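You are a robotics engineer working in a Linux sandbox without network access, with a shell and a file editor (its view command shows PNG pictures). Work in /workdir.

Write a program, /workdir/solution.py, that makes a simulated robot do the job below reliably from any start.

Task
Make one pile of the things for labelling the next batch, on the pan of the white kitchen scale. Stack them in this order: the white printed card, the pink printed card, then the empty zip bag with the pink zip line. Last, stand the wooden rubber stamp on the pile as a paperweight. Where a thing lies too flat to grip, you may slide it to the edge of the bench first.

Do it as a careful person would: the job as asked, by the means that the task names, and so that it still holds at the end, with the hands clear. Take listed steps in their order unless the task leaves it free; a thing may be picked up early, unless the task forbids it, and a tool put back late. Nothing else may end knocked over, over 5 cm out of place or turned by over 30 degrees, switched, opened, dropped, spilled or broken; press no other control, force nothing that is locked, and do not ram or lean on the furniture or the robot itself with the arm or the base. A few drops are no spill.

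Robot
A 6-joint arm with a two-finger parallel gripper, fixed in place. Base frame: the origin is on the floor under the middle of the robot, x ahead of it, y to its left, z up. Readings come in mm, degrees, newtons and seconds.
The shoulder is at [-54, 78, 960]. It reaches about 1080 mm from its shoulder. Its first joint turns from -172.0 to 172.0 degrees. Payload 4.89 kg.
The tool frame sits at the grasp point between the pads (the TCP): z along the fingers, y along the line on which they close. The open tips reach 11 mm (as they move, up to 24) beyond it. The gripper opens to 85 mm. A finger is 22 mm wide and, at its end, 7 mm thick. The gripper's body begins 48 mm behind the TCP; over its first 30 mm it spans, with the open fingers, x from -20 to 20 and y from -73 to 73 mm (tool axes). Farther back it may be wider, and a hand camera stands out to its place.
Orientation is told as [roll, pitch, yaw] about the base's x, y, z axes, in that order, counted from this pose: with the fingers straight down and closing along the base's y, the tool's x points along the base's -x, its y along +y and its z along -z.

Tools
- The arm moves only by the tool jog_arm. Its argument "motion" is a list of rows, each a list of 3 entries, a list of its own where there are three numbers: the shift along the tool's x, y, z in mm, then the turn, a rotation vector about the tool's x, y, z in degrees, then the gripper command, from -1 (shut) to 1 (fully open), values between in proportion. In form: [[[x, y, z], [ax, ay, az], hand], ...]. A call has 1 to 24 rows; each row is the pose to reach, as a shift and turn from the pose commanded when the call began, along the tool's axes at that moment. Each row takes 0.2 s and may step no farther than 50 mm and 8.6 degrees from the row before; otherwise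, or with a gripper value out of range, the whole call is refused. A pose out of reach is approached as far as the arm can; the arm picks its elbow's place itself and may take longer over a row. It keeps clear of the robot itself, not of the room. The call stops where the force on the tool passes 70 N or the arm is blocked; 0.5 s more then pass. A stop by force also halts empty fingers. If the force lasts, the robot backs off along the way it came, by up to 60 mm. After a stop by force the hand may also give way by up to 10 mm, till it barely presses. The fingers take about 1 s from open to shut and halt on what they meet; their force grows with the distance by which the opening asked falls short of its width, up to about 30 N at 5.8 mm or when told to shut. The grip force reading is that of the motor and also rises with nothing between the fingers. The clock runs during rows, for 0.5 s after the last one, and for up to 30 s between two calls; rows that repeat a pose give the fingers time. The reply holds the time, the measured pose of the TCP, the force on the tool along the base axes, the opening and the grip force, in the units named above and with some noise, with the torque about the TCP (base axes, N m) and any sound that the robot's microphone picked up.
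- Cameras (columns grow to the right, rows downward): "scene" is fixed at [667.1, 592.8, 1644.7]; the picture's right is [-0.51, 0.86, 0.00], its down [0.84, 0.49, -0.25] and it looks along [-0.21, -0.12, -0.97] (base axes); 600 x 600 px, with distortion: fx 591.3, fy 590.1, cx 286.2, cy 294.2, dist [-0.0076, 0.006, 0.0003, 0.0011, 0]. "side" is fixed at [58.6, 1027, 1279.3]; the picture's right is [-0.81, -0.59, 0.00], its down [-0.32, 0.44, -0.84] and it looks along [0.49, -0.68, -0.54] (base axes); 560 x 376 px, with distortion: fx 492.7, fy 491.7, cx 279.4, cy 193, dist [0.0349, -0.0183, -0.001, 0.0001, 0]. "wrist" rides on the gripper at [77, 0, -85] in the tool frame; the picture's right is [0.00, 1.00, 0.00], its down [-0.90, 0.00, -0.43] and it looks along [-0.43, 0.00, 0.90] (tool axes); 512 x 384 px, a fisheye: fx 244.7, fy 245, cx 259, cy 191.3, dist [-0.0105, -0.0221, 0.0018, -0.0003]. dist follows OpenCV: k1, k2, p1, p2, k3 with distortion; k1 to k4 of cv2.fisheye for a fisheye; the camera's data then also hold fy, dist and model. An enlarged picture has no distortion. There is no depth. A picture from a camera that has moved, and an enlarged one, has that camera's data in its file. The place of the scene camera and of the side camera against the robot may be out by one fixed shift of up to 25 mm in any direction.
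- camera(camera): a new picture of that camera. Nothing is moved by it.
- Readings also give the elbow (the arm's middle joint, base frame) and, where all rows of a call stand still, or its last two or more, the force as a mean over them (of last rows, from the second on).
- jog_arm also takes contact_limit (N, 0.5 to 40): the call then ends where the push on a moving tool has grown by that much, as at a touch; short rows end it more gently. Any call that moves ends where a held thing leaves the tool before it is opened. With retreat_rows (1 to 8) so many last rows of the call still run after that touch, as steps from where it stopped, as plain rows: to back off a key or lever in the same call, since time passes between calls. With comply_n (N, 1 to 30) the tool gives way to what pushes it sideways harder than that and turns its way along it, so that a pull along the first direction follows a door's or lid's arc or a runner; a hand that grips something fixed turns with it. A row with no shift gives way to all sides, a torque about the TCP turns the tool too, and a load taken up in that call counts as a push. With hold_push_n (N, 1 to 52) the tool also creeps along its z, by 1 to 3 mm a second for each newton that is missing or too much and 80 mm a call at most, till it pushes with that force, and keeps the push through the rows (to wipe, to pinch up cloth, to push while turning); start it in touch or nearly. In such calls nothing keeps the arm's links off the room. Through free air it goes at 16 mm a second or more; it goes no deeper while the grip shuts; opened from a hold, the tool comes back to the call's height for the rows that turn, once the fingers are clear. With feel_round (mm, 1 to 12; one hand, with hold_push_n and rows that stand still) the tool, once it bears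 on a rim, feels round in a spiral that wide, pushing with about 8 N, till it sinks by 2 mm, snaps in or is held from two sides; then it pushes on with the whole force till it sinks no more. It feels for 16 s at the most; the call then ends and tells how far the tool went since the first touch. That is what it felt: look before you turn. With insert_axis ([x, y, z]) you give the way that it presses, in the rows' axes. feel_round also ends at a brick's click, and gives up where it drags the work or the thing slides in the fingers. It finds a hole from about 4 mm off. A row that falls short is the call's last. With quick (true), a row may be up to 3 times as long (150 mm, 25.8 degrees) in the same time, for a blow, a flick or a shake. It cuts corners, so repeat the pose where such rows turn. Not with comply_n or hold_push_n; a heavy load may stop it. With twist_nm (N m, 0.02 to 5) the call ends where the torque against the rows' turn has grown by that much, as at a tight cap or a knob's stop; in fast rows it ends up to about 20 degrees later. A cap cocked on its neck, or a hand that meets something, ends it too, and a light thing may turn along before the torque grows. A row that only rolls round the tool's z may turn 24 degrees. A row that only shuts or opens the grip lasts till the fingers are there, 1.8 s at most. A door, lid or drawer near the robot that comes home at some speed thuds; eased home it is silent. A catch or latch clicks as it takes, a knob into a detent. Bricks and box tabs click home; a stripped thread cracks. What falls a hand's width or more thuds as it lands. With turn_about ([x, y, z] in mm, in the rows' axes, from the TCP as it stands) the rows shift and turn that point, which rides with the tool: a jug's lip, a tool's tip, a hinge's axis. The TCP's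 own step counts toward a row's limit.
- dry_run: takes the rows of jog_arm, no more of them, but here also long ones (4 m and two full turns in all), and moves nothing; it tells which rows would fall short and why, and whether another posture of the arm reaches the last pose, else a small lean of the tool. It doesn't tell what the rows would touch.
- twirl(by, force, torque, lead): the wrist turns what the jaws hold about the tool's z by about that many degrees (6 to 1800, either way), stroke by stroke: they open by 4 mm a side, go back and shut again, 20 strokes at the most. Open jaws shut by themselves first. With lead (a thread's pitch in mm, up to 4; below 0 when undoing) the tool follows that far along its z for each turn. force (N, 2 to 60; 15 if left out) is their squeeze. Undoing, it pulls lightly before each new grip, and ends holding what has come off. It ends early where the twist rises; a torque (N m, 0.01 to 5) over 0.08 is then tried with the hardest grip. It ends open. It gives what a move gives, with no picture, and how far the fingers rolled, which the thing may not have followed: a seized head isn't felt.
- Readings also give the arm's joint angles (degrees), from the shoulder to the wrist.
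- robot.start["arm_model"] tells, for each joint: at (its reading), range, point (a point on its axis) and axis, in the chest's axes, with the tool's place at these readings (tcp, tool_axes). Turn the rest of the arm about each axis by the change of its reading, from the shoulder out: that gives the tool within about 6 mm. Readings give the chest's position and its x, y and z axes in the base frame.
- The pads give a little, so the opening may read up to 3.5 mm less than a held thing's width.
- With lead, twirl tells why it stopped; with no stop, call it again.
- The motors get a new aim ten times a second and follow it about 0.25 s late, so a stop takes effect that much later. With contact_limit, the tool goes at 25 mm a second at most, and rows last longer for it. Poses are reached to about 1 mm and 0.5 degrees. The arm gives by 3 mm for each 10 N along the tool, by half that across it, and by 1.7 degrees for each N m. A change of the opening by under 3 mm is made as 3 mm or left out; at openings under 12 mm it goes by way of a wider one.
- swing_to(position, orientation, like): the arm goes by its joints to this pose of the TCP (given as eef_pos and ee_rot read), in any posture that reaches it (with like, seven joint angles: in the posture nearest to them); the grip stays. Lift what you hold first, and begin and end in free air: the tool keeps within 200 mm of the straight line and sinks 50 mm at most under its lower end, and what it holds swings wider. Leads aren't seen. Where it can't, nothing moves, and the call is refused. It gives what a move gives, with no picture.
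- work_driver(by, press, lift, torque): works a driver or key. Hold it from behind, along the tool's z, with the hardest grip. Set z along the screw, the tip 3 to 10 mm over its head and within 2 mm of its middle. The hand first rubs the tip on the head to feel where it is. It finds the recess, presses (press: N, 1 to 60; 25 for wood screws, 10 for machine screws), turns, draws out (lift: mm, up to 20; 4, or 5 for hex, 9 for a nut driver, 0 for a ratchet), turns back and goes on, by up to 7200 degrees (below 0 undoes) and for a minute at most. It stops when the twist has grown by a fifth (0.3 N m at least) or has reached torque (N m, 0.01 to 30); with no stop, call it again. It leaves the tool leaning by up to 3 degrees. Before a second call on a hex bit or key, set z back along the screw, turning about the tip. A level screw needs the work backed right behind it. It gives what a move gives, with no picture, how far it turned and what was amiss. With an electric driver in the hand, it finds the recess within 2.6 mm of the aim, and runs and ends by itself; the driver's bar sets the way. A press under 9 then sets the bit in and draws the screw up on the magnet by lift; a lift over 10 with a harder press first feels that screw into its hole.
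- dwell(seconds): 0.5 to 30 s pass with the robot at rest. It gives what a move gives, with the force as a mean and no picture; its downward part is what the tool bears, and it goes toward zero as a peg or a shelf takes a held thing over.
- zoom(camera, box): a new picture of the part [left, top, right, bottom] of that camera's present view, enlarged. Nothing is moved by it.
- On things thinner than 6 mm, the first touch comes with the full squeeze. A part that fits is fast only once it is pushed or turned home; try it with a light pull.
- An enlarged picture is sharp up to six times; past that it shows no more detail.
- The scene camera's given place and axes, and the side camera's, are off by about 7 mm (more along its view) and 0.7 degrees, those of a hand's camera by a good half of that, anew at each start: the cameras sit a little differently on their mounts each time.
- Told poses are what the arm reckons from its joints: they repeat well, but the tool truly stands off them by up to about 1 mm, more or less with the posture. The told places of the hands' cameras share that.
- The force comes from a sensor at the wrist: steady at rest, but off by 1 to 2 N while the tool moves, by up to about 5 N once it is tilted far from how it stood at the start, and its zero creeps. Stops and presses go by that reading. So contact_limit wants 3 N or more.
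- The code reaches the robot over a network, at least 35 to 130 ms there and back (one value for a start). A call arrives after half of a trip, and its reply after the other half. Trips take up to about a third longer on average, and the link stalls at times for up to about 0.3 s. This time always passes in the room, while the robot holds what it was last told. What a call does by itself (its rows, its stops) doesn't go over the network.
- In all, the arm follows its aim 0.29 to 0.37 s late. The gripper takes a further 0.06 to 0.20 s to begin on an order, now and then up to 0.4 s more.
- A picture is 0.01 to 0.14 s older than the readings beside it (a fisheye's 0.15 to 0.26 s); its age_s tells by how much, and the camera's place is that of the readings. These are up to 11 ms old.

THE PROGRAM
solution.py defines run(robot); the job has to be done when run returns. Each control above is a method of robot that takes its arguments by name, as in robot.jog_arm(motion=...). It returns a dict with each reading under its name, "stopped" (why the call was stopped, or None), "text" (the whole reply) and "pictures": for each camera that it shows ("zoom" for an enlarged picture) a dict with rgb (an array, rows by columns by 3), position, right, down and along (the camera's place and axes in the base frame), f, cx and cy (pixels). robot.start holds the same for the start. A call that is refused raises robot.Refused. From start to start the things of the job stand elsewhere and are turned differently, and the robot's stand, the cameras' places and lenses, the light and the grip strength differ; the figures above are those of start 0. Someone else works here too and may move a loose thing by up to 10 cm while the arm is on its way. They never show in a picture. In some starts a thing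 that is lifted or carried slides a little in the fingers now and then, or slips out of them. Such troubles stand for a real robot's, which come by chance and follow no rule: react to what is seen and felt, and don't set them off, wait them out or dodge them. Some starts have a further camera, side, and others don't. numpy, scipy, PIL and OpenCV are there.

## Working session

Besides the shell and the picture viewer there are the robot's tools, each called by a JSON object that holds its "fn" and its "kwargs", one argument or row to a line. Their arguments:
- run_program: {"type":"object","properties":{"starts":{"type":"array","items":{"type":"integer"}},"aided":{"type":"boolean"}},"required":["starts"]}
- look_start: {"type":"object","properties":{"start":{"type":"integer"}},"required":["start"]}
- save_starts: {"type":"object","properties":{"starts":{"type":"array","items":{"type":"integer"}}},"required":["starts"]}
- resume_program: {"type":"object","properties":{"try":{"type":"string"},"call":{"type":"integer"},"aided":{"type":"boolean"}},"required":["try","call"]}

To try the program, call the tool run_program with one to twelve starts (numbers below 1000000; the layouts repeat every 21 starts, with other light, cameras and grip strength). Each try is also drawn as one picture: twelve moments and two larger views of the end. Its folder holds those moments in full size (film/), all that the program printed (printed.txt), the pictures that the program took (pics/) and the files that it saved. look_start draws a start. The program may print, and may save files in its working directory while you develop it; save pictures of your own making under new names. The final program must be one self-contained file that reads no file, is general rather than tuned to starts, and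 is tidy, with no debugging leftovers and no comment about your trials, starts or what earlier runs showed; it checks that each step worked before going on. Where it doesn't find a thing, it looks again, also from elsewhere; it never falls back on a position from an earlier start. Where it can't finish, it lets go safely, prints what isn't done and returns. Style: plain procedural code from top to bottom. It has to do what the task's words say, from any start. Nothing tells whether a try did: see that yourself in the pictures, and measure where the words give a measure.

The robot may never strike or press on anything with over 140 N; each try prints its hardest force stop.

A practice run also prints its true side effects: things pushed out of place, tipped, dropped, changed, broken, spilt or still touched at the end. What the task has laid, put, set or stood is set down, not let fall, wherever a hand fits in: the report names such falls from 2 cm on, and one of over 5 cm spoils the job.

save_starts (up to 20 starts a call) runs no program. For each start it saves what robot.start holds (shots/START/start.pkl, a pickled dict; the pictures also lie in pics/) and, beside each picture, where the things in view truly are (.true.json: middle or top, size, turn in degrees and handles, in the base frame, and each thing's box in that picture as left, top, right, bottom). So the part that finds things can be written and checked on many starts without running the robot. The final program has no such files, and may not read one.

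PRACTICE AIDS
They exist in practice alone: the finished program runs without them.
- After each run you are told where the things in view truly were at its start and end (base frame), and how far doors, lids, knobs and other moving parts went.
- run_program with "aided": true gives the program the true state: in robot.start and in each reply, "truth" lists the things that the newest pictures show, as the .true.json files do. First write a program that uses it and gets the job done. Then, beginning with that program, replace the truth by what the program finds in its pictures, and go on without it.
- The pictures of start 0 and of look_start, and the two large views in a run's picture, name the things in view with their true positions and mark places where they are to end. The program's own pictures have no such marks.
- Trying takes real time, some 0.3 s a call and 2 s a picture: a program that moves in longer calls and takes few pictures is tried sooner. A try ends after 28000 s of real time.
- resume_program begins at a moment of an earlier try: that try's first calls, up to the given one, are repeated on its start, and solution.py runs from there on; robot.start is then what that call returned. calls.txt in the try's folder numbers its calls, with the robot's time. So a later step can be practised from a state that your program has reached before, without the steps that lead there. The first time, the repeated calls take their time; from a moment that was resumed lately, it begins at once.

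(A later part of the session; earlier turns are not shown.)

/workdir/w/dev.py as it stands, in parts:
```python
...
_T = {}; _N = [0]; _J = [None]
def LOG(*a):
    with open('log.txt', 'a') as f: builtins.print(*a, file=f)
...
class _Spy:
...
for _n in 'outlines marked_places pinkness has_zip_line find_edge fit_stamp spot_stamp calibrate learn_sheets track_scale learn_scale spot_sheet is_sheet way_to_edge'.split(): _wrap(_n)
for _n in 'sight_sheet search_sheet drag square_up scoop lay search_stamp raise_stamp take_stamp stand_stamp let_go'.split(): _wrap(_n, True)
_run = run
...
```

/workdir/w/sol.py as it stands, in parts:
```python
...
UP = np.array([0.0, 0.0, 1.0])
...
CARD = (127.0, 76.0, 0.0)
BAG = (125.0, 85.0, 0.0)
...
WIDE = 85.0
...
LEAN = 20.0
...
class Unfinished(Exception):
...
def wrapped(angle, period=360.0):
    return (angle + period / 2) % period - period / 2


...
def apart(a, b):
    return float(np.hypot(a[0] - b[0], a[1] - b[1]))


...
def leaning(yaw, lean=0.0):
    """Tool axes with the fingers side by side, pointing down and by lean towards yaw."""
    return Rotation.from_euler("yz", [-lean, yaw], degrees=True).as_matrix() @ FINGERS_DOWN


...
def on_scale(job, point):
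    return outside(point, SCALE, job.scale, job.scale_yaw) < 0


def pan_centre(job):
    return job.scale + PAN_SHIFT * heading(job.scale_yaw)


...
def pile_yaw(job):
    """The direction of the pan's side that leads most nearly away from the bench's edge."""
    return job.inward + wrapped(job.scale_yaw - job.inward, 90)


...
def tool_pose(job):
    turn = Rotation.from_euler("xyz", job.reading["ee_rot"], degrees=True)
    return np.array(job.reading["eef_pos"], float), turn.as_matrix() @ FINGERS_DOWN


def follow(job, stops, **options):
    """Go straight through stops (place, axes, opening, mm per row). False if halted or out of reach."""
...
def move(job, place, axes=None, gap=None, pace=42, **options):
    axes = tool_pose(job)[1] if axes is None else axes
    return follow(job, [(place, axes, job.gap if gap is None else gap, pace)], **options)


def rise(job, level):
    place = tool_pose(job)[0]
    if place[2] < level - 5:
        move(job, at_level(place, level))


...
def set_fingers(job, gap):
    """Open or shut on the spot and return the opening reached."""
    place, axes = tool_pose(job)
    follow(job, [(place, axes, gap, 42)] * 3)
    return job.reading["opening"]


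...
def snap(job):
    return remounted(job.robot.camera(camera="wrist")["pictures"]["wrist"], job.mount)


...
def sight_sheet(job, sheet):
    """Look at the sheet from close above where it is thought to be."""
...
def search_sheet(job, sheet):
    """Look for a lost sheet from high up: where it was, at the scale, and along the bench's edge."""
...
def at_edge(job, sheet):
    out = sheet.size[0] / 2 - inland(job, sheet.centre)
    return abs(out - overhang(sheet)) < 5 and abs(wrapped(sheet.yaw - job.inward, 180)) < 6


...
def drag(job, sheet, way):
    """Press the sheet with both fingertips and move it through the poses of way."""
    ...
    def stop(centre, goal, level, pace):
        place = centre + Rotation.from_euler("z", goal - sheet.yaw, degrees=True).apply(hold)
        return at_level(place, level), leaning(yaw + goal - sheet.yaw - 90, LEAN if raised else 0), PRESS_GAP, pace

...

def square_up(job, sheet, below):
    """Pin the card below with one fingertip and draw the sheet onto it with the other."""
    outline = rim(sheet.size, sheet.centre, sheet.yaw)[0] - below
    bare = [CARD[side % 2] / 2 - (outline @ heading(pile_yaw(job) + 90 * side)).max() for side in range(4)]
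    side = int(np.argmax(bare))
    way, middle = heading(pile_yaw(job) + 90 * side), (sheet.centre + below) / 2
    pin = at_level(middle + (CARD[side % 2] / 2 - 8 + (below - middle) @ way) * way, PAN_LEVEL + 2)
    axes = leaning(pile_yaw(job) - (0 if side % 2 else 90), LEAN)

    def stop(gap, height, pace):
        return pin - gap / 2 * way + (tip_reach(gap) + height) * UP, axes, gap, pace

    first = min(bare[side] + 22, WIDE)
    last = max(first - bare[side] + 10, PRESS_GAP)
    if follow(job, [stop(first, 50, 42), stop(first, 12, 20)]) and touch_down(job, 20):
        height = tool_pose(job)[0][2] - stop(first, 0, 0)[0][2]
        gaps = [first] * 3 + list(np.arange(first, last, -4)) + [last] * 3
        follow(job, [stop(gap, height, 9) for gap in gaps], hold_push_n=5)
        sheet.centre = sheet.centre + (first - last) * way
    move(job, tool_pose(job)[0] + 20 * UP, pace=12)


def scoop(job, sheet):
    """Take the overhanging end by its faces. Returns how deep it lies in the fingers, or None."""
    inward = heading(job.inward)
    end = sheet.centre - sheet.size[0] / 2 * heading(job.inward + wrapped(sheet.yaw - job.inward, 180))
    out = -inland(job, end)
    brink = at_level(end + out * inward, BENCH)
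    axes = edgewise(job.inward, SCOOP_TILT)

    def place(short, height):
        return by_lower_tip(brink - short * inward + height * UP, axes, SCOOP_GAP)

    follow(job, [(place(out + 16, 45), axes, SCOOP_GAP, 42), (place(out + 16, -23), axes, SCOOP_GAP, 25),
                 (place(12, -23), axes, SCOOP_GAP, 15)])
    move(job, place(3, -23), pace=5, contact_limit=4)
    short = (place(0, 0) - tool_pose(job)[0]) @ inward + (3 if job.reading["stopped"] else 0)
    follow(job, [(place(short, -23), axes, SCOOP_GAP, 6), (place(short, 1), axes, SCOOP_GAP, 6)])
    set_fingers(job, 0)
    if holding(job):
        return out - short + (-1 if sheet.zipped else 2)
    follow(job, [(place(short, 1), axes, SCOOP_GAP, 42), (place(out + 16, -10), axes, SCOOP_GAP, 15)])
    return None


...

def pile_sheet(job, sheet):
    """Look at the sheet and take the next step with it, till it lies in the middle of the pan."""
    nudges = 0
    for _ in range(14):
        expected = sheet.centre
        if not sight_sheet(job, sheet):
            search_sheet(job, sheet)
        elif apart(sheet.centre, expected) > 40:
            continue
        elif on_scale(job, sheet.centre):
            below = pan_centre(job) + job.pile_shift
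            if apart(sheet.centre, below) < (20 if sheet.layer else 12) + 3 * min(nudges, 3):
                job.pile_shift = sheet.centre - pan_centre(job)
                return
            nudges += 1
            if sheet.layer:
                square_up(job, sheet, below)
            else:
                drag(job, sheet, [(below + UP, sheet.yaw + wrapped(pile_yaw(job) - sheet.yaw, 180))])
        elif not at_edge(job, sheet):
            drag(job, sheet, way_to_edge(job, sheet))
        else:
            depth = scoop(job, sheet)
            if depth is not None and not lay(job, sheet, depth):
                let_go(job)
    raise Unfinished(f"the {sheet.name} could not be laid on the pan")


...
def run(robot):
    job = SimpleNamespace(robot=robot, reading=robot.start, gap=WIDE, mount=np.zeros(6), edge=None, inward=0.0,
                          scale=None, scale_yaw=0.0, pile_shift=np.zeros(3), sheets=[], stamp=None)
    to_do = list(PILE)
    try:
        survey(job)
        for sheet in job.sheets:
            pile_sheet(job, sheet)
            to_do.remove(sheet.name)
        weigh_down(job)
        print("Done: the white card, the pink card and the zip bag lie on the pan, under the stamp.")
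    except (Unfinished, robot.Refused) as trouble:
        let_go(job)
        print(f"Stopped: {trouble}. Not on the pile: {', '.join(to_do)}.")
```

```bash
cd /workdir && for s in 41 38 40; do grep -A1 ">> square_up" runs/022_start$s/log.txt | cut -c1-110; done; python3 - <<'E'
p='/workdir/w/sol.py'; s=open(p).read()
def rep(a,b):
    global s
    assert s.count(a)==1,(s.count(a),a); s=s.replace(a,b)
rep('''    axes = leaning(pile_yaw(job) - (0 if side % 2 else 90), LEAN)
''','''    dip = Rotation.from_rotvec(np.cross(UP, way), degrees=True).as_matrix()
    axes = dip @ leaning(pile_yaw(job) - (0 if side % 2 else 90), LEAN)
''')
rep('''        gaps = [first] * 3 + list(np.arange(first, last, -4)) + [last] * 3
        follow(job, [stop(gap, height, 9) for gap in gaps], hold_push_n=5)''','''        gaps = [first] * 5 + list(np.arange(first, last, -4)) + [last] * 3
        follow(job, [stop(gap, height, 9) for gap in gaps], hold_push_n=16)''')
open(p,'w').write(s)
E
cat > w/e_pinch.py <<'E'

def run(robot):
    robot=_Spy(robot)
    job = SimpleNamespace(robot=robot, reading=robot.start, gap=WIDE, mount=np.zeros(6), edge=np.array([315.,600,720]), inward=0.0,
                          scale=None, scale_yaw=0.0, sheets=[], stamp=None)
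    job.reading=robot.dwell(seconds=0.5); snap(job)
    job.scale=np.array(_T['kitchen scale pan']['top'])-[18,0,0]
    bag=_T['large zip bag']['centre'][0]>600 if 'large zip bag' in _T else False
    top,low=('large zip bag','batch card') if bag else ('batch card','spare white card')
    sheet=SimpleNamespace(name=top,size=BAG if bag else CARD,centre=np.array(_T[top]['centre']),yaw=0.)
    square_up(job,sheet,np.array(_T[low]['centre'])); rise(job,870); snap(job)
E
cat w/sol.py w/dev.py w/e_pinch.py > solution.py
```

```text
>> square_up ('pink card', [680.2, 389.3, 739.0], 0.0) [723.2, 394.1, 739.0]
   #67 t110.5 p [746.0, 391.9, 769.8] r [-0.1, -20.1, -90.0] F [-0.2, -2.4, -0.3] o 65.3 0.1 5   
--
>> square_up ('zip bag', [755.7, 408.6, 739.0], 0.0) [714.0, 384.3, 739.0]
   #95 t163.9 p [690.9, 397.1, 769.9] r [0.3, -20.3, -90.8] F [-0.4, -2.1, -0.3] o 64.1 0.1 5   
--
>> square_up ('zip bag', [722.6, 409.8, 739.0], 3.0) [713.3, 384.7, 739.0]
   #102 t177.0 p [717.4, 375.0, 774.2] r [0.0, -19.7, -0.6] F [-0.4, 1.3, -0.5] o 40.1 0.0 15   
>> square_up ('pink card', [738.6, 394.6, 739.0], 0.0) [773.9, 395.1, 739.0]
   #61 t103.5 p [800.8, 394.7, 771.9] r [-0.1, -19.9, -90.5] F [-0.5, 0.2, 1.0] o 57.2 0.1 5   
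--
>> square_up ('zip bag', [759.5, 365.6, 739.0], 0.0) [764.6, 391.6, 739.0]
   #89 t157.8 p [762.8, 399.9, 774.4] r [0.0, -19.8, -0.7] F [0.4, 0.4, 0.5] o 43.6 0.0 15   
>> square_up ('pink card', [749.9, 418.3, 739.0], 0.0) [726.7, 443.6, 739.0]
   #65 t116.7 p [738.0, 450.5, 773.8] r [-0.1, -19.9, 0.4] F [0.4, 1.2, 0.1] o 47.3 0.1 15   
--
>> square_up ('pink card', [751.9, 432.6, 739.0], 0.0) [727.4, 443.4, 739.0]
   #72 t129.3 p [695.1, 438.3, 773.8] r [-0.2, -20.3, -89.8] F [0.8, 0.4, 0.3] o 46.3 0.1 5   
--
>> square_up ('zip bag', [703.6, 496.6, 739.0], 3.0) [736.2, 432.7, 739.0]
   #103 t188.1 p [720.1, 441.7, 765.9] r [-0.2, -20.1, -0.1] F [0.8, 1.3, -0.6] o 78.5 0.0 15   
--
>> square_up ('zip bag', [708.5, 454.4, 739.0], 3.0) [736.1, 432.4, 739.0]
   #110 t202.2 p [767.5, 442.6, 773.5] r [0.0, -19.9, -90.2] F [0.6, 0.1, 0.0] o 48.4 0.0 5   
```

{"fn": "resume_program", "kwargs": {
  "try": "022_start41",
  "call": 66,
  "aided": true
}}

```text
start 41: the program ran to its end; ended at 119 s after 8 calls; force stops 0; side effects: none; picture: runs/023_start41/film.png
truly, at the start (base frame, mm): spare white card middle [440.0, 560.0, 722.0], its own corners [[379.0, 518.0, 720.0], [506.0, 527.0, 720.0], [501.0, 602.0, 720.0], [374.0, 593.0, 720.0]], 100% lying open; kitchen scale pan top [723.0, 395.0, 738.0], turned -90.0 degrees; batch card middle [440.0, 460.0, 722.0], its own corners [[377.0, 422.0, 720.0], [503.0, 422.0, 720.0], [503.0, 498.0, 720.0], [377.0, 498.0, 720.0]], 100% lying open; large zip bag middle [458.0, 680.0, 721.0], its own corners [[524.0, 640.0, 721.0], [521.0, 725.0, 721.0], [396.0, 720.0, 720.0], [399.0, 635.0, 720.0]], 100% lying open; rubber stamp middle [602.0, 232.0, 759.0], turned -2.0 degrees; mixed cracker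 bag middle [632.0, 88.0, 908.0], turned -110.0 degrees; mixed cracker bag middle [624.0, 81.0, 851.0], turned -123.0 degrees; mixed cracker bag middle [674.0, 87.0, 914.0], turned -171.0 degrees; mixed cracker bag middle [700.0, 132.0, 887.0], turned -167.0 degrees; kitchen scale tare button middle [619.0, 340.0, 739.0], slid to -0.0 (shut 0.0, open 2.0); mixed cracker bag middle [679.0, 124.0, 827.0], turned -142.0 degrees; mixed cracker bag middle [642.0, 57.0, 860.0], turned -78.0 degrees; mixed cracker bag middle [613.0, 21.0, 886.0], turned -76.0 degrees; mixed cracker bag middle [647.0, 103.0, 770.0], turned -136.0 degrees; mixed cracker bag middle [724.0, 85.0, 859.0], turned -36.0 degrees; mixed cracker bag middle [736.0, 91.0, 891.0], turned 18.0 degrees
truly, at the end (base frame, mm): spare white card middle [724.0, 390.0, 740.0], its own corners [[658.0, 358.0, 738.0], [784.0, 347.0, 738.0], [790.0, 423.0, 738.0], [664.0, 433.0, 738.0]], 100% lying open; kitchen scale pan top [723.0, 395.0, 738.0], turned -90.0 degrees; batch card middle [713.0, 383.0, 741.0], its own corners [[649.0, 347.0, 739.0], [775.0, 342.0, 739.0], [778.0, 418.0, 740.0], [651.0, 423.0, 739.0]], 100% lying open; large zip bag middle [458.0, 680.0, 721.0], its own corners [[524.0, 640.0, 721.0], [521.0, 725.0, 721.0], [396.0, 720.0, 720.0], [399.0, 635.0, 720.0]], 100% lying open; rubber stamp middle [602.0, 232.0, 759.0], turned -2.0 degrees; kitchen scale middle [705.0, 395.0, 729.0], turned -90.0 degrees; small yellow bowl middle [915.0, 375.0, 744.0], turned 0.0 degrees; kitchen scale tare button middle [619.0, 340.0, 739.0], slid to -0.0 (shut 0.0, open 2.0); spoon middle [705.0, 520.0, 729.0], turned 178.0 degrees; red cracker middle [918.0, 515.0, 727.0], turned -120.0 degrees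; cream cracker middle [906.0, 535.0, 727.0], turned 180.0 degrees; green cracker middle [942.0, 515.0, 727.0], turned -60.0 degrees; saucer middle [930.0, 535.0, 729.0], turned 0.0 degrees; mixed cracker bag middle [700.0, 132.0, 887.0], turned -167.0 degrees; mixed cracker bag middle [771.0, 119.0, 890.0], turned 145.0 degrees; orange cracker middle [918.0, 555.0, 727.0], turned 120.0 degrees
truly, parts that move: kitchen scale tare button slides from 0 (shut) to 2 (open) mm: -0 at the start, -0 to -0 on the way, -0 at the end; sealer arm turns from -22 (shut) to 0 (open) degrees: -22 at the start, -22 to -22 on the way, -22 at the end; sealer timer dial turns from -120 (shut) to 120 (open) degrees: -85.7 at the start, -85.7 to -85.7 on the way, -85.7 at the end
```

{"fn": "resume_program", "kwargs": {
  "try": "022_start40",
  "call": 102,
  "aided": true
}}

```text
start 40: the program ran to its end; ended at 199 s after 8 calls; force stops 0; side effects: large zip bag is still touched; batch card is still touched; picture: runs/024_start40/film.png
truly, at the start (base frame, mm): spare white card middle [440.0, 610.0, 722.0], its own corners [[379.0, 568.0, 720.0], [506.0, 577.0, 720.0], [501.0, 652.0, 720.0], [374.0, 643.0, 720.0]], 100% lying open; kitchen scale pan top [723.0, 445.0, 738.0], turned -90.0 degrees; batch card middle [440.0, 510.0, 722.0], its own corners [[377.0, 472.0, 720.0], [503.0, 472.0, 720.0], [503.0, 548.0, 720.0], [377.0, 548.0, 720.0]], 100% lying open; large zip bag middle [458.0, 730.0, 721.0], its own corners [[524.0, 690.0, 721.0], [521.0, 775.0, 721.0], [396.0, 770.0, 720.0], [399.0, 685.0, 720.0]], 100% lying open; rubber stamp middle [480.0, 171.0, 759.0], turned -4.0 degrees; kitchen scale tare button middle [619.0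, 390.0, 739.0], slid to -0.0 (shut 0.0, open 2.0); mixed cracker bag middle [632.0, 138.0, 908.0], turned -110.0 degrees; mixed cracker bag middle [624.0, 131.0, 851.0], turned -123.0 degrees; mixed cracker bag middle [700.0, 182.0, 887.0], turned -167.0 degrees; mixed cracker bag middle [674.0, 137.0, 914.0], turned -171.0 degrees; mixed cracker bag middle [679.0, 174.0, 827.0], turned -142.0 degrees; mixed cracker bag middle [642.0, 107.0, 860.0], turned -78.0 degrees; mixed cracker bag middle [647.0, 153.0, 770.0], turned -136.0 degrees; mixed cracker bag middle [613.0, 71.0, 886.0], turned -76.0 degrees; mixed cracker bag middle [670.0, 79.0, 908.0], turned -90.0 degrees; mixed cracker bag middle [675.0, 126.0, 790.0], turned 112.0 degrees
truly, at the end (base frame, mm): spare white card middle [732.0, 426.0, 745.0], its own corners [[668.0, 397.0, 742.0], [794.0, 390.0, 739.0], [794.0, 463.0, 738.0], [668.0, 460.0, 738.0]], 90% lying open; kitchen scale pan top [723.0, 445.0, 738.0], turned -90.0 degrees; batch card middle [743.0, 417.0, 852.0], its own corners [[681.0, 392.0, 842.0], [805.0, 381.0, 845.0], [805.0, 451.0, 841.0], [680.0, 439.0, 838.0]], 79% lying open; large zip bag middle [711.0, 445.0, 834.0], its own corners [[771.0, 420.0, 869.0], [776.0, 476.0, 813.0], [654.0, 470.0, 796.0], [650.0, 421.0, 865.0]], 60% lying open; rubber stamp middle [480.0, 171.0, 759.0], turned -4.0 degrees; kitchen scale middle [705.0, 445.0, 729.0], turned -90.0 degrees; kitchen scale tare button middle [619.0, 390.0, 739.0], slid to -0.0 (shut 0.0, open 2.0); spoon middle [705.0, 570.0, 729.0], turned 178.0 degrees; small yellow bowl middle [915.0, 425.0, 744.0], turned 0.0 degrees; mixed cracker bag middle [700.0, 182.0, 887.0], turned -167.0 degrees; mixed cracker bag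 middle [771.0, 169.0, 890.0], turned 145.0 degrees; mixed cracker bag middle [679.0, 174.0, 827.0], turned -142.0 degrees; mixed cracker bag middle [744.0, 170.0, 820.0], turned 154.0 degrees; mixed cracker bag middle [714.0, 175.0, 755.0], turned -92.0 degrees; mixed cracker bag middle [736.0, 141.0, 891.0], turned 18.0 degrees; red cracker middle [918.0, 565.0, 727.0], turned -120.0 degrees
truly, parts that move: kitchen scale tare button slides from 0 (shut) to 2 (open) mm: -0 at the start, -0 to -0 on the way, -0 at the end; sealer timer dial turns from -120 (shut) to 120 (open) degrees: -85.7 at the start, -85.7 to -85.7 on the way, -85.7 at the end; sealer arm turns from -22 (shut) to 0 (open) degrees: -22 at the start, -22 to -22 on the way, -22 at the end
STOP stopped in row 2: the held thing left the tool; the commanded pose is now the measured one
```

```bash
cd /workdir && cut -c1-150 runs/023_start41/log.txt runs/024_start40/log.txt
```

```text
   #1 dwell {'seconds': 0.5}
   #2 camera {'camera': 'wrist'}
>> square_up ('batch card', [681.0, 389.0, 741.0], 0.0) [724.0, 394.0, 740.0]
   #3 t111.0 p [746.9, 391.9, 769.9] r [-1.1, -19.8, -89.3] F [-0.1, -1.9, 0.1] o 65.3 0.0 5   
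   #4 t112.6 p [747.2, 392.1, 760.0] r [-1.0, -19.8, -89.3] F [-0.4, -2.2, 0.7] o 65.3 0.0 6 {'contact_limit': 3} stopped in row 5: the force on the t
   #5 t116.7 p [763.9, 389.2, 764.4] r [-0.8, -20.1, -89.8] F [-3.5, 0.5, 16.5] o 33.1 4.3 17 {'hold_push_n': 16}  
        * true batch card [681.0, 389.0, 740.0] -> [714.0, 385.0, 739.0]   1.0 741.0
   #6 t117.8 p [763.1, 387.2, 775.1] r [-1.0, -20.3, -89.8] F [-0.3, -2.7, -0.7] o 31.9 0.1 2   
        * true batch card [714.0, 385.0, 739.0] -> [713.0, 383.0, 741.0]   1.0 742.0
  square_up ('batch card', [714.0, 389.0, 741.0], 0.0) = None (0.0s)
   #7 t119.1 p [763.1, 387.4, 869.9] r [-1.0, -20.3, -89.7] F [0.0, -2.0, -0.7] o 31.9 0.1 3   
   #8 camera {'camera': 'wrist'}
   #1 dwell {'seconds': 0.5}
   #2 camera {'camera': 'wrist'}
>> square_up ('large zip bag', [702.0, 493.0, 740.0], 0.0) [736.0, 432.0, 741.0]
   #3 t188.7 p [718.9, 440.9, 766.1] r [0.7, -20.1, 0.0] F [0.2, 1.4, 0.3] o 79.3 0.1 15   
   #4 t190.5 p [719.0, 440.9, 755.0] r [0.7, -20.1, -0.1] F [0.1, 1.5, 1.4] o 79.6 0.2 6 {'contact_limit': 3} stopped in row 6: the force on the tool 
   #5 t195.9 p [723.8, 420.3, 764.4] r [1.9, -20.6, -0.7] F [-0.2, 4.1, 17.4] o 34.8 6.8 20 {'hold_push_n': 16}  
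        * true spare white card [724.0, 453.0, 739.0] -> [731.0, 426.0, 745.0]   0.84 757.0
        * true batch card [736.0, 432.0, 739.0] -> [743.0, 417.0, 750.0]   0.79 763.0
        * true large zip bag [702.0, 493.0, 740.0] -> [710.0, 454.0, 745.0]   0.89 768.0
   #6 t197.0 p [722.9, 417.9, 774.2] r [1.3, -20.1, -0.5] F [-0.2, 1.6, -0.2] o 32.0 1.4 2  stopped in row 2: the held thing left the tool; the comman
        * true batch card [743.0, 417.0, 750.0] -> [743.0, 416.0, 758.0]   0.77 771.0
        * true large zip bag [710.0, 454.0, 745.0] -> [710.0, 450.0, 750.0]   0.84 776.0
  square_up ('large zip bag', [702.0, 446.5, 740.0], 0.0) = None (0.0s)
   #7 t198.4 p [722.9, 417.8, 869.8] r [1.3, -20.1, -0.5] F [0.5, 1.7, -0.9] o 32.0 1.4 3   
        * true batch card [743.0, 416.0, 758.0] -> [743.0, 417.0, 852.0]   0.78 865.0
        * true large zip bag [710.0, 450.0, 750.0] -> [711.0, 446.0, 835.0]   0.65 870.0
   #8 camera {'camera': 'wrist'}
```

```bash
cd /workdir && python3 - <<'E'
p='/workdir/w/sol.py'; s=open(p).read()
def rep(a,b):
    global s
    assert s.count(a)==1,(s.count(a),a); s=s.replace(a,b)
i=s.index('def square_up('); j=s.index('def scoop(')
s=s[:i]+s[j:]
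i=s.index('def pile_sheet('); j=s.index('        elif not at_edge(job, sheet):')
s=s[:i]+'''def nudge(job, sheet):
    """Slide a sheet to the pan's middle; only half way if it lies on others, since they go with it."""
    goal = (sheet.centre + pan_centre(job) + UP) / 2 if sheet.layer else pan_centre(job) + UP
    drag(job, sheet, [(goal, sheet.yaw + (0 if sheet.layer else wrapped(pile_yaw(job) - sheet.yaw, 180)))])


def pile_sheet(job, sheet):
    """Look at the sheet and take the next step with it, till it lies in the middle of the pan."""
    leeway = 26 if sheet.layer else 12
    for _ in range(14):
        expected = sheet.centre
        if not sight_sheet(job, sheet):
            search_sheet(job, sheet)
        elif apart(sheet.centre, expected) > 40:
            continue
        elif on_scale(job, sheet.centre):
            if apart(sheet.centre, pan_centre(job)) < leeway:
                return
            nudge(job, sheet)
            leeway = 26
'''+s[j:]
rep("scale=None, scale_yaw=0.0, pile_shift=np.zeros(3), sheets=[], stamp=None)","scale=None, scale_yaw=0.0, sheets=[], stamp=None)")
open(p,'w').write(s)
E
sed -i "s/drag square_up scoop/drag scoop/" w/dev.py
cat > w/f_drop.py <<'E'

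_lay = lay; _follow = follow
_R = [None]; _ONCE = set()
def lay(job, sheet, depth):
    global follow
    if _R[0] is None: _R[0] = np.random.default_rng(int(abs(job.robot.start['eef_pos'][1]) * 10 + job.sheets[0].centre[0]))
    if sheet.name in _ONCE or _R[0].random() < .35: _ONCE.add(sheet.name); return _lay(job, sheet, depth)
    _ONCE.add(sheet.name)
    def broken(job, stops, **o):
        global follow
        follow = _follow
        t = _R[0].uniform(-.3, 1); LOG('FAULT drop', t)
        if t < 0: _follow(job, stops[:1])
        else:
            a, b = stops[1], stops[2]
            ax = a[1] @ Rotation.from_rotvec(t * Rotation.from_matrix(a[1].T @ b[1]).as_rotvec()).as_matrix()
            _follow(job, stops[:2] + [(a[0] + t * (b[0] - a[0]), ax, 0, 25)])
        set_fingers(job, 40); p, ax = tool_pose(job); move(job, p - 45 * ax[:, 2], pace=45); set_fingers(job, 0)
        return False
    follow = broken
    return _lay(job, sheet, depth)
E
cat w/sol.py w/dev.py w/f_drop.py > solution.py; python3 -c "import solution"; awk 'length>120' w/sol.py
```

```text
(no output)
```

{"fn": "run_program", "kwargs": {
  "starts": [42,43,44,45],
  "aided": true
}}

```text
start 42: the program ran to its end; ended at 147 s after 113 calls; force stops 0; side effects: none; picture: runs/025_start42/film.png
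truly, at the start (base frame, mm): spare white card middle [490.0, 660.0, 722.0], its own corners [[429.0, 618.0, 720.0], [556.0, 627.0, 720.0], [551.0, 702.0, 720.0], [424.0, 693.0, 720.0]], 100% lying open; kitchen scale pan top [773.0, 495.0, 738.0], turned -90.0 degrees; batch card middle [490.0, 560.0, 722.0], its own corners [[427.0, 522.0, 720.0], [553.0, 522.0, 720.0], [553.0, 598.0, 720.0], [427.0, 598.0, 720.0]], 100% lying open; large zip bag middle [508.0, 780.0, 721.0], its own corners [[574.0, 740.0, 721.0], [571.0, 825.0, 721.0], [446.0, 820.0, 720.0], [449.0, 735.0, 720.0]], 100% lying open; rubber stamp middle [524.0, 339.0, 759.0], turned -33.0 degrees; mixed cracker bag middle [682.0, 188.0, 908.0], turned -110.0 degrees; mixed cracker bag middle [674.0, 181.0, 851.0], turned -123.0 degrees; mixed cracker bag middle [663.0, 121.0, 886.0], turned -76.0 degrees; kitchen scale tare button middle [669.0, 440.0, 739.0], slid to -0.0 (shut 0.0, open 2.0); mixed cracker bag middle [724.0, 187.0, 914.0], turned -171.0 degrees; mixed cracker bag middle [750.0, 232.0, 887.0], turned -167.0 degrees; mixed cracker bag middle [720.0, 129.0, 908.0], turned -90.0 degrees; mixed cracker bag middle [671.0, 148.0, 770.0], turned -97.0 degrees; mixed cracker bag middle [729.0, 224.0, 827.0], turned -142.0 degrees; mixed cracker bag middle [697.0, 203.0, 770.0], turned -136.0 degrees; mixed cracker bag middle [674.0, 108.0, 821.0], turned -83.0 degrees
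truly, at the end (base frame, mm): spare white card middle [575.0, 575.0, 723.0], its own corners [[511.0, 539.0, 723.0], [638.0, 536.0, 720.0], [640.0, 611.0, 720.0], [513.0, 615.0, 723.0]], 100% lying open; kitchen scale pan top [773.0, 495.0, 738.0], turned -90.0 degrees; batch card middle [490.0, 560.0, 722.0], its own corners [[426.0, 522.0, 720.0], [553.0, 522.0, 720.0], [553.0, 598.0, 720.0], [426.0, 598.0, 720.0]], 100% lying open; large zip bag middle [508.0, 780.0, 721.0], its own corners [[574.0, 740.0, 721.0], [571.0, 825.0, 721.0], [446.0, 820.0, 720.0], [449.0, 735.0, 720.0]], 100% lying open; rubber stamp middle [524.0, 339.0, 759.0], turned -33.0 degrees; spoon middle [755.0, 620.0, 729.0], turned 178.0 degrees; kitchen scale tare button middle [669.0, 440.0, 739.0], slid to -0.0 (shut 0.0, open 2.0); sealer timer dial middle [673.0, 845.0, 743.0], turned to -85.7 degrees (shut -120.0, open 120.0); kitchen scale middle [755.0, 495.0, 729.0], turned -90.0 degrees; sealer arm middle [819.0, 845.0, 853.0], turned to -22.0 degrees (shut -22.0, open 0.0); bag sealer middle [830.0, 804.0, 761.0], turned 0.0 degrees
truly, parts that move: kitchen scale tare button slides from 0 (shut) to 2 (open) mm: -0 at the start, -0 to -0 on the way, -0 at the end; sealer arm turns from -22 (shut) to 0 (open) degrees: -22 at the start, -22 to -22 on the way, -22 at the end; sealer timer dial turns from -120 (shut) to 120 (open) degrees: -85.7 at the start, -85.7 to -85.7 on the way, -85.7 at the end
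EVENT let_go []
EVENT let_go []
Stopped: the white card could not be laid on the pan. Not on the pile: white card, pink card, zip bag, stamp.

start 43: the program ran to its end; ended at 245 s after 147 calls; force stops 0; side effects: none; picture: runs/025_start43/film.png
truly, at the start (base frame, mm): spare white card middle [540.0, 560.0, 722.0], its own corners [[479.0, 518.0, 720.0], [606.0, 527.0, 720.0], [601.0, 602.0, 720.0], [474.0, 593.0, 720.0]], 100% lying open; kitchen scale pan top [823.0, 395.0, 738.0], turned -90.0 degrees; batch card middle [540.0, 460.0, 722.0], its own corners [[477.0, 422.0, 720.0], [603.0, 422.0, 720.0], [603.0, 498.0, 720.0], [477.0, 498.0, 720.0]], 100% lying open; large zip bag middle [558.0, 680.0, 721.0], its own corners [[624.0, 640.0, 721.0], [621.0, 725.0, 721.0], [496.0, 720.0, 720.0], [499.0, 635.0, 720.0]], 100% lying open; rubber stamp middle [513.0, 246.0, 759.0], turned 26.0 degrees
truly, at the end (base frame, mm): spare white card middle [826.0, 394.0, 739.0], its own corners [[763.0, 356.0, 739.0], [890.0, 356.0, 738.0], [889.0, 432.0, 738.0], [762.0, 432.0, 738.0]], 100% lying open; kitchen scale pan top [823.0, 395.0, 738.0], turned -90.0 degrees; batch card middle [825.0, 395.0, 739.0], its own corners [[762.0, 357.0, 739.0], [889.0, 357.0, 739.0], [889.0, 433.0, 739.0], [762.0, 433.0, 739.0]], 100% lying open; large zip bag middle [818.0, 395.0, 740.0], its own corners [[884.0, 354.0, 739.0], [882.0, 439.0, 739.0], [758.0, 436.0, 740.0], [759.0, 351.0, 740.0]], 100% lying open; rubber stamp middle [824.0, 395.0, 779.0], turned 24.0 degrees; kitchen scale middle [805.0, 395.0, 729.0], turned -90.0 degrees; kitchen scale tare button middle [719.0, 340.0, 739.0], slid to -0.0 (shut 0.0, open 2.0);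 spoon middle [805.0, 520.0, 729.0], turned 178.0 degrees; small yellow bowl middle [1015.0, 375.0, 744.0], turned 0.0 degrees; mixed cracker bag middle [800.0, 132.0, 887.0], turned -167.0 degrees; mixed cracker bag middle [871.0, 119.0, 890.0], turned 145.0 degrees; cream cracker middle [1006.0, 535.0, 727.0], turned 180.0 degrees; mixed cracker bag middle [779.0, 124.0, 827.0], turned -142.0 degrees; red cracker middle [1018.0, 515.0, 727.0], turned -120.0 degrees; mixed cracker bag middle [844.0, 120.0, 820.0], turned 154.0 degrees; orange cracker middle [1018.0, 555.0, 727.0], turned 120.0 degrees
truly, parts that move: sealer arm turns from -22 (shut) to 0 (open) degrees: -22 at the start, -22 to -22 on the way, -22 at the end; kitchen scale tare button slides from 0 (shut) to 2 (open) mm: -0 at the start, -0 to -0 on the way, -0 at the end; sealer timer dial turns from -120 (shut) to 120 (open) degrees: -85.7 at the start, -85.7 to -85.7 on the way, -85.7 at the end
EVENT let_go []
EVENT search_sheet [('white card', [805.1, 403.4, 739.0], 0.0)]
EVENT let_go []
EVENT let_go []
Done: the white card, the pink card and the zip bag lie on the pan, under the stamp.

start 44: the program ran to its end; ended at 230 s after 136 calls; force stops 0; side effects: none; picture: runs/025_start44/film.png
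truly, at the start (base frame, mm): spare white card middle [490.0, 560.0, 722.0], its own corners [[429.0, 518.0, 720.0], [556.0, 527.0, 720.0], [551.0, 602.0, 720.0], [424.0, 593.0, 720.0]], 100% lying open; kitchen scale pan top [773.0, 395.0, 738.0], turned -90.0 degrees; batch card middle [490.0, 460.0, 722.0], its own corners [[427.0, 422.0, 720.0], [553.0, 422.0, 720.0], [553.0, 498.0, 720.0], [427.0, 498.0, 720.0]], 100% lying open; large zip bag middle [508.0, 680.0, 721.0], its own corners [[574.0, 640.0, 721.0], [571.0, 725.0, 721.0], [446.0, 720.0, 720.0], [449.0, 635.0, 720.0]], 100% lying open; rubber stamp middle [583.0, 294.0, 759.0], turned 79.0 degrees
truly, at the end (base frame, mm): spare white card middle [835.0, 388.0, 738.0], its own corners [[772.0, 350.0, 738.0], [899.0, 351.0, 736.0], [898.0, 427.0, 736.0], [771.0, 426.0, 738.0]], 100% lying open; kitchen scale pan top [773.0, 395.0, 738.0], turned -90.0 degrees; batch card middle [752.0, 396.0, 739.0], its own corners [[689.0, 357.0, 738.0], [816.0, 358.0, 741.0], [815.0, 434.0, 739.0], [688.0, 433.0, 738.0]], 100% lying open; large zip bag middle [768.0, 395.0, 740.0], its own corners [[832.0, 352.0, 740.0], [833.0, 437.0, 740.0], [708.0, 439.0, 740.0], [707.0, 354.0, 740.0]], 100% lying open; rubber stamp middle [773.0, 398.0, 779.0], turned 79.0 degrees; kitchen scale middle [755.0, 395.0, 729.0], turned -90.0 degrees; kitchen scale tare button middle [669.0, 340.0, 739.0], slid to -0.0 (shut 0.0, open 2.0); spoon middle [755.0, 520.0, 729.0], turned 178.0 degrees; small yellow bowl middle [965.0, 375.0, 744.0], turned 0.0 degrees; mixed cracker bag middle [750.0, 132.0, 887.0], turned -167.0 degrees; mixed cracker bag middle [821.0, 119.0, 890.0], turned 145.0 degrees; cream cracker middle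 [956.0, 535.0, 727.0], turned 180.0 degrees; mixed cracker bag middle [729.0, 124.0, 827.0], turned -142.0 degrees; red cracker middle [968.0, 515.0, 727.0], turned -120.0 degrees; mixed cracker bag middle [794.0, 120.0, 820.0], turned 154.0 degrees; orange cracker middle [968.0, 555.0, 727.0], turned 120.0 degrees
truly, parts that move: sealer timer dial turns from -120 (shut) to 120 (open) degrees: -85.7 at the start, -85.7 to -85.7 on the way, -85.7 at the end; sealer arm turns from -22 (shut) to 0 (open) degrees: -22 at the start, -22 to -22 on the way, -22 at the end; kitchen scale tare button slides from 0 (shut) to 2 (open) mm: -0 at the start, -0 to -0 on the way, -0 at the end
EVENT let_go []
EVENT search_sheet [('pink card', [702.6, 403.5, 739.0], 3.0)]
EVENT let_go []
Done: the white card, the pink card and the zip bag lie on the pan, under the stamp.

start 45: the program ran to its end; ended at 273 s after 169 calls; force stops 0; side effects: none; picture: runs/025_start45/film.png
truly, at the start (base frame, mm): spare white card middle [490.0, 610.0, 722.0], its own corners [[429.0, 568.0, 720.0], [556.0, 577.0, 720.0], [551.0, 652.0, 720.0], [424.0, 643.0, 720.0]], 100% lying open; kitchen scale pan top [773.0, 445.0, 738.0], turned -90.0 degrees; batch card middle [490.0, 510.0, 722.0], its own corners [[427.0, 472.0, 720.0], [553.0, 472.0, 720.0], [553.0, 548.0, 720.0], [427.0, 548.0, 720.0]], 100% lying open; large zip bag middle [508.0, 730.0, 721.0], its own corners [[574.0, 690.0, 721.0], [571.0, 775.0, 721.0], [446.0, 770.0, 720.0], [449.0, 685.0, 720.0]], 100% lying open; rubber stamp middle [471.0, 101.0, 759.0], turned 129.0 degrees; mixed cracker bag middle [682.0, 138.0, 908.0], turned -110.0 degrees; mixed cracker bag middle [674.0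, 131.0, 851.0], turned -123.0 degrees; mixed cracker bag middle [663.0, 71.0, 886.0], turned -76.0 degrees; mixed cracker bag middle [692.0, 107.0, 860.0], turned -78.0 degrees; mixed cracker bag middle [724.0, 137.0, 914.0], turned -171.0 degrees; mixed cracker bag middle [720.0, 79.0, 908.0], turned -90.0 degrees; mixed cracker bag middle [750.0, 182.0, 887.0], turned -167.0 degrees; mixed cracker bag middle [674.0, 58.0, 821.0], turned -83.0 degrees; mixed cracker bag middle [729.0, 174.0, 827.0], turned -142.0 degrees; mixed cracker bag middle [671.0, 98.0, 770.0], turned -97.0 degrees; mixed cracker bag middle [697.0, 153.0, 770.0], turned -136.0 degrees
truly, at the end (base frame, mm): spare white card middle [762.0, 411.0, 739.0], its own corners [[702.0, 368.0, 738.0], [829.0, 378.0, 738.0], [823.0, 454.0, 738.0], [696.0, 444.0, 738.0]], 100% lying open; kitchen scale pan top [773.0, 445.0, 738.0], turned -90.0 degrees; batch card middle [765.0, 410.0, 740.0], its own corners [[706.0, 366.0, 739.0], [833.0, 379.0, 739.0], [824.0, 455.0, 739.0], [698.0, 441.0, 739.0]], 100% lying open; large zip bag middle [783.0, 466.0, 740.0], its own corners [[745.0, 400.0, 742.0], [706.0, 475.0, 739.0], [815.0, 530.0, 749.0], [855.0, 457.0, 738.0]], 100% lying open; rubber stamp middle [773.0, 446.0, 779.0], turned 132.0 degrees; kitchen scale middle [755.0, 445.0, 729.0], turned -90.0 degrees; kitchen scale tare button middle [669.0, 390.0, 739.0], slid to -0.0 (shut 0.0, open 2.0); spoon middle [755.0, 570.0, 729.0], turned 178.0 degrees; small yellow bowl middle [965.0, 425.0, 744.0], turned 0.0 degrees; mixed cracker bag middle [750.0, 182.0, 887.0], turned -167.0 degrees; cream cracker middle [956.0, 585.0, 727.0], turned 180.0 degrees; mixed cracker bag middle [729.0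, 174.0, 827.0], turned -142.0 degrees; mixed cracker bag middle [821.0, 169.0, 890.0], turned 145.0 degrees; red cracker middle [968.0, 565.0, 727.0], turned -120.0 degrees; mixed cracker bag middle [794.0, 170.0, 820.0], turned 154.0 degrees; orange cracker middle [968.0, 605.0, 727.0], turned 120.0 degrees
truly, parts that move: sealer timer dial turns from -120 (shut) to 120 (open) degrees: -85.7 at the start, -85.7 to -85.7 on the way, -85.7 at the end; sealer arm turns from -22 (shut) to 0 (open) degrees: -22 at the start, -22 to -22 on the way, -22 at the end; kitchen scale tare button slides from 0 (shut) to 2 (open) mm: -0 at the start, -0 to -0 on the way, -0 at the end
EVENT let_go []
EVENT search_sheet [('white card', [686.0, 484.3, 739.0], 0.0)]
EVENT let_go []
EVENT let_go []
EVENT search_sheet [('zip bag', [804.6, 514.1, 739.0], -147.0)]
Done: the white card, the pink card and the zip bag lie on the pan, under the stamp.
```

```bash
cd /workdir && for s in 42 44 45; do echo == $s; grep "FAULT\|>> drag\|>> scoop\|>> search\|\* true\|spot_sheet.*False" runs/025_start$s/log.txt | sed 's/\.0\b//g; s/np.float64//g; s/  */ /g' | cut -c1-140 | awk '/FAULT/{f=1} f' | head -44; done
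```

```text
== 42
FAULT drop 0.5206699892385223
 * true spare white card [402, 660, 735] -> [631, 574, 815] 0.82 854
 * true spare white card [631, 574, 815] -> [611, 574, 780] 0.41 839
 * true spare white card [611, 574, 780] -> [575, 575, 723] 1 725
>> drag ('white card', [447.4, 618.3, 721], -180) [[[447.4, 688.3, 721], -180], [[394.2, 688.3, 721], (-180)]]
>> drag ('white card', [447.4, 618.3, 721], -180) [[[447.4, 688.3, 721], -180], [[394.2, 688.3, 721], (-180)]]
>> drag ('white card', [447.4, 618.3, 721], -180) [[[447.4, 688.3, 721], -180], [[394.2, 688.3, 721], (-180)]]
>> drag ('white card', [447.4, 618.3, 721], -180) [[[447.4, 688.3, 721], -180], [[394.2, 688.3, 721], (-180)]]
>> drag ('white card', [448.4, 618.3, 721], -180) [[[448.4, 688.3, 721], -180], [[394.2, 688.3, 721], (-180)]]
>> drag ('white card', [447.4, 618.3, 721], -180) [[[447.4, 688.3, 721], -180], [[394.2, 688.3, 721], (-180)]]
>> drag ('white card', [447.4, 618.3, 721], -180) [[[447.4, 688.3, 721], -180], [[394.2, 688.3, 721], (-180)]]
>> drag ('white card', [447.4, 618.3, 721], -180) [[[447.4, 688.3, 721], -180], [[394.2, 688.3, 721], (-180)]]
>> drag ('white card', [447.4, 618.3, 721], -180) [[[447.4, 688.3, 721], -180], [[394.2, 688.3, 721], (-180)]]
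>> drag ('white card', [447.4, 618.3, 721], -180) [[[447.4, 688.3, 721], -180], [[394.2, 688.3, 721], (-180)]]
>> drag ('white card', [447.4, 618.3, 721], -180) [[[447.4, 688.3, 721], -180], [[394.2, 688.3, 721], (-180)]]
== 44
FAULT drop 0.8432630232875968
 * true batch card [404, 458, 735] -> [743, 403, 815] 0.75 860
 * true batch card [743, 403, 815] -> [725, 404, 796] 0.57 850
 * true batch card [725, 404, 796] -> [689, 403, 740] 1 742
 spot_sheet ('pink card', [395.5, 458.8, 721], -0.02) = False (0.6s)
>> search_sheet ('pink card', [395.5, 458.8, 721], -0.02)
 spot_sheet ('pink card', [395.5, 458.8, 721], -0.02) = False (0.6s)
 spot_sheet ('pink card', [395.5, 458.8, 721], -0.02) = False (0.6s)
>> drag ('pink card', [689.6, 403.5, 739], 0) [[[731.7, 399.5, 739], 0]]
 * true spare white card [773, 395, 739] -> [814, 390, 739] 1 739
 * true batch card [689, 403, 739] -> [730, 398, 739] 1 740
>> drag ('pink card', [729.7, 397.5, 739], 0) [[[751.5, 396.5, 739], 0]]
 * true spare white card [814, 390, 739] -> [835, 389, 738] 1 740
 * true batch card [730, 397, 739] -> [751, 396, 739] 1 741
>> drag ('zip bag', [510.6, 680.4, 721], 1.66) [[[510.6, 680.4, 721], (-0)], [[401, 680.4, 721], (-0)]]
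 * true large zip bag [508, 680, 721] -> [399, 682, 720] 1 723
>> scoop ('zip bag', [402.4, 682.3, 721], 0.02)
 * true large zip bag [399, 681, 722] -> [408, 681, 731] 1 753
FAULT drop 0.1448747055235729
 * true large zip bag [408, 681, 731] -> [499, 640, 843] 0.4 888
 * true large zip bag [499, 640, 843] -> [473, 638, 721] 1 722
>> drag ('zip bag', [475.8, 638, 721], -1.55) [[[401, 638, 721], (-0)]]
 * true large zip bag [473, 638, 721] -> [400, 638, 720] 1 725
>> scoop ('zip bag', [401.5, 638.2, 721], 0.06)
 * true large zip bag [398, 638, 722] -> [407, 638, 732] 1 753
 * true large zip bag [407, 638, 732] -> [749, 446, 835] 0.32 886
 * true large zip bag [749, 446, 835] -> [832, 396, 831] 0.28 884
 * true large zip bag [831, 396, 831] -> [771, 395, 761] 0.85 799
 * true large zip bag [771, 395, 761] -> [768, 395, 742] 1 743
 * true rubber stamp [583, 294, 759] -> [773, 396, 805] 80 1 
 * true rubber stamp [773, 397, 806] -> [773, 397, 779] 80 1 
== 45
FAULT drop 0.7521329557650669
 * true spare white card [404, 610, 736] -> [707, 486, 813] 0.75 857
 * true spare white card [707, 486, 813] -> [694, 485, 791] 0.65 842
 * true spare white card [694, 485, 791] -> [688, 485, 739] 1 741
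 spot_sheet ('white card', [447.1, 568.9, 721], -180) = False (0.7s)
>> search_sheet ('white card', [447.1, 568.9, 721], -180)
 spot_sheet ('white card', [447.1, 568.9, 721], -180) = False (0.6s)
 spot_sheet ('white card', [447.1, 568.9, 721], -180) = False (0.6s)
 spot_sheet ('white card', [447.1, 568.9, 721], -180) = False (0.6s)
 spot_sheet ('white card', [447.1, 568.9, 721], -180) = False (0.6s)
 spot_sheet ('white card', [447.1, 568.9, 721], -180) = False (0.6s)
 spot_sheet ('white card', [447.1, 568.9, 721], -180) = False (0.6s)
 spot_sheet ('white card', [447.1, 568.9, 721], -180) = False (0.6s)
>> drag ('white card', [687, 483.3, 739], 0) [[[771.9, 446, 739], (0.06)]]
 * true spare white card [688, 485, 739] -> [772, 447, 739] 1 740
>> drag ('pink card', [489.5, 510.9, 721], -0.15) [[[489.5, 510.9, 721], (0)], [[391.9, 510.9, 721], (0)]]
 * true batch card [490, 510, 721] -> [393, 511, 720] 1 721
>> scoop ('pink card', [391.6, 510.9, 721], -0.69)
 * true batch card [392, 510, 720] -> [393, 511, 728] 1 734
 * true batch card [393, 511, 728] -> [401, 510, 735] 1 756
FAULT drop 0.2009289638274368
 * true batch card [401, 510, 735] -> [527, 497, 818] 0.95 850
 * true batch card [527, 497, 818] -> [508, 497, 780] 0.46 838
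 * true batch card [508, 497, 780] -> [478, 497, 722] 1 723
>> drag ('pink card', [477.2, 497.4, 721], 1.2) [[[391.9, 497.4, 721], (0)]]
 * true batch card [478, 497, 721] -> [394, 496, 720] 1 721
>> scoop ('pink card', [393, 496.8, 721], 0.56)
 * true batch card [393, 496, 720] -> [394, 496, 729] 1 735
 * true batch card [394, 496, 729] -> [402, 496, 736] 0.99 756
 * true batch card [402, 496, 736] -> [795, 446, 814] 0.71 862
 * true batch card [795, 446, 814] -> [777, 446, 775] 0.85 816
 * true batch card [777, 446, 775] -> [777, 446, 741] 1 742
>> drag ('zip bag', [509.1, 730.4, 721], 1.78) [[[398.9, 730.4, 721], (-0)]]
 * true large zip bag [508, 730, 721] -> [399, 729, 720] 1 723
>> scoop ('zip bag', [400.9, 729.4, 721], 0.5)
 * true large zip bag [399, 729, 722] -> [408, 729, 731] 1 752
FAULT drop 0.8582054144856242
 * true large zip bag [408, 729, 731] -> [739, 517, 834] 0.3 887
 * true large zip bag [739, 517, 834] -> [776, 486, 832] 0.29 885
 * true large zip bag [776, 486, 832] -> [806, 521, 738] 1 746
 spot_sheet ('zip bag', [400.9, 729.4, 721], 0.5) = False (0.6s)
>> search_sheet ('zip bag', [400.9, 729.4, 721], 0.5)
 spot_sheet ('zip bag', [400.9, 729.4, 721], 0.5) = False (0.6s)
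>> drag ('zip bag', [804.6, 517.1, 739], -150) [[[788.7, 481.7, 739], -150]]
```

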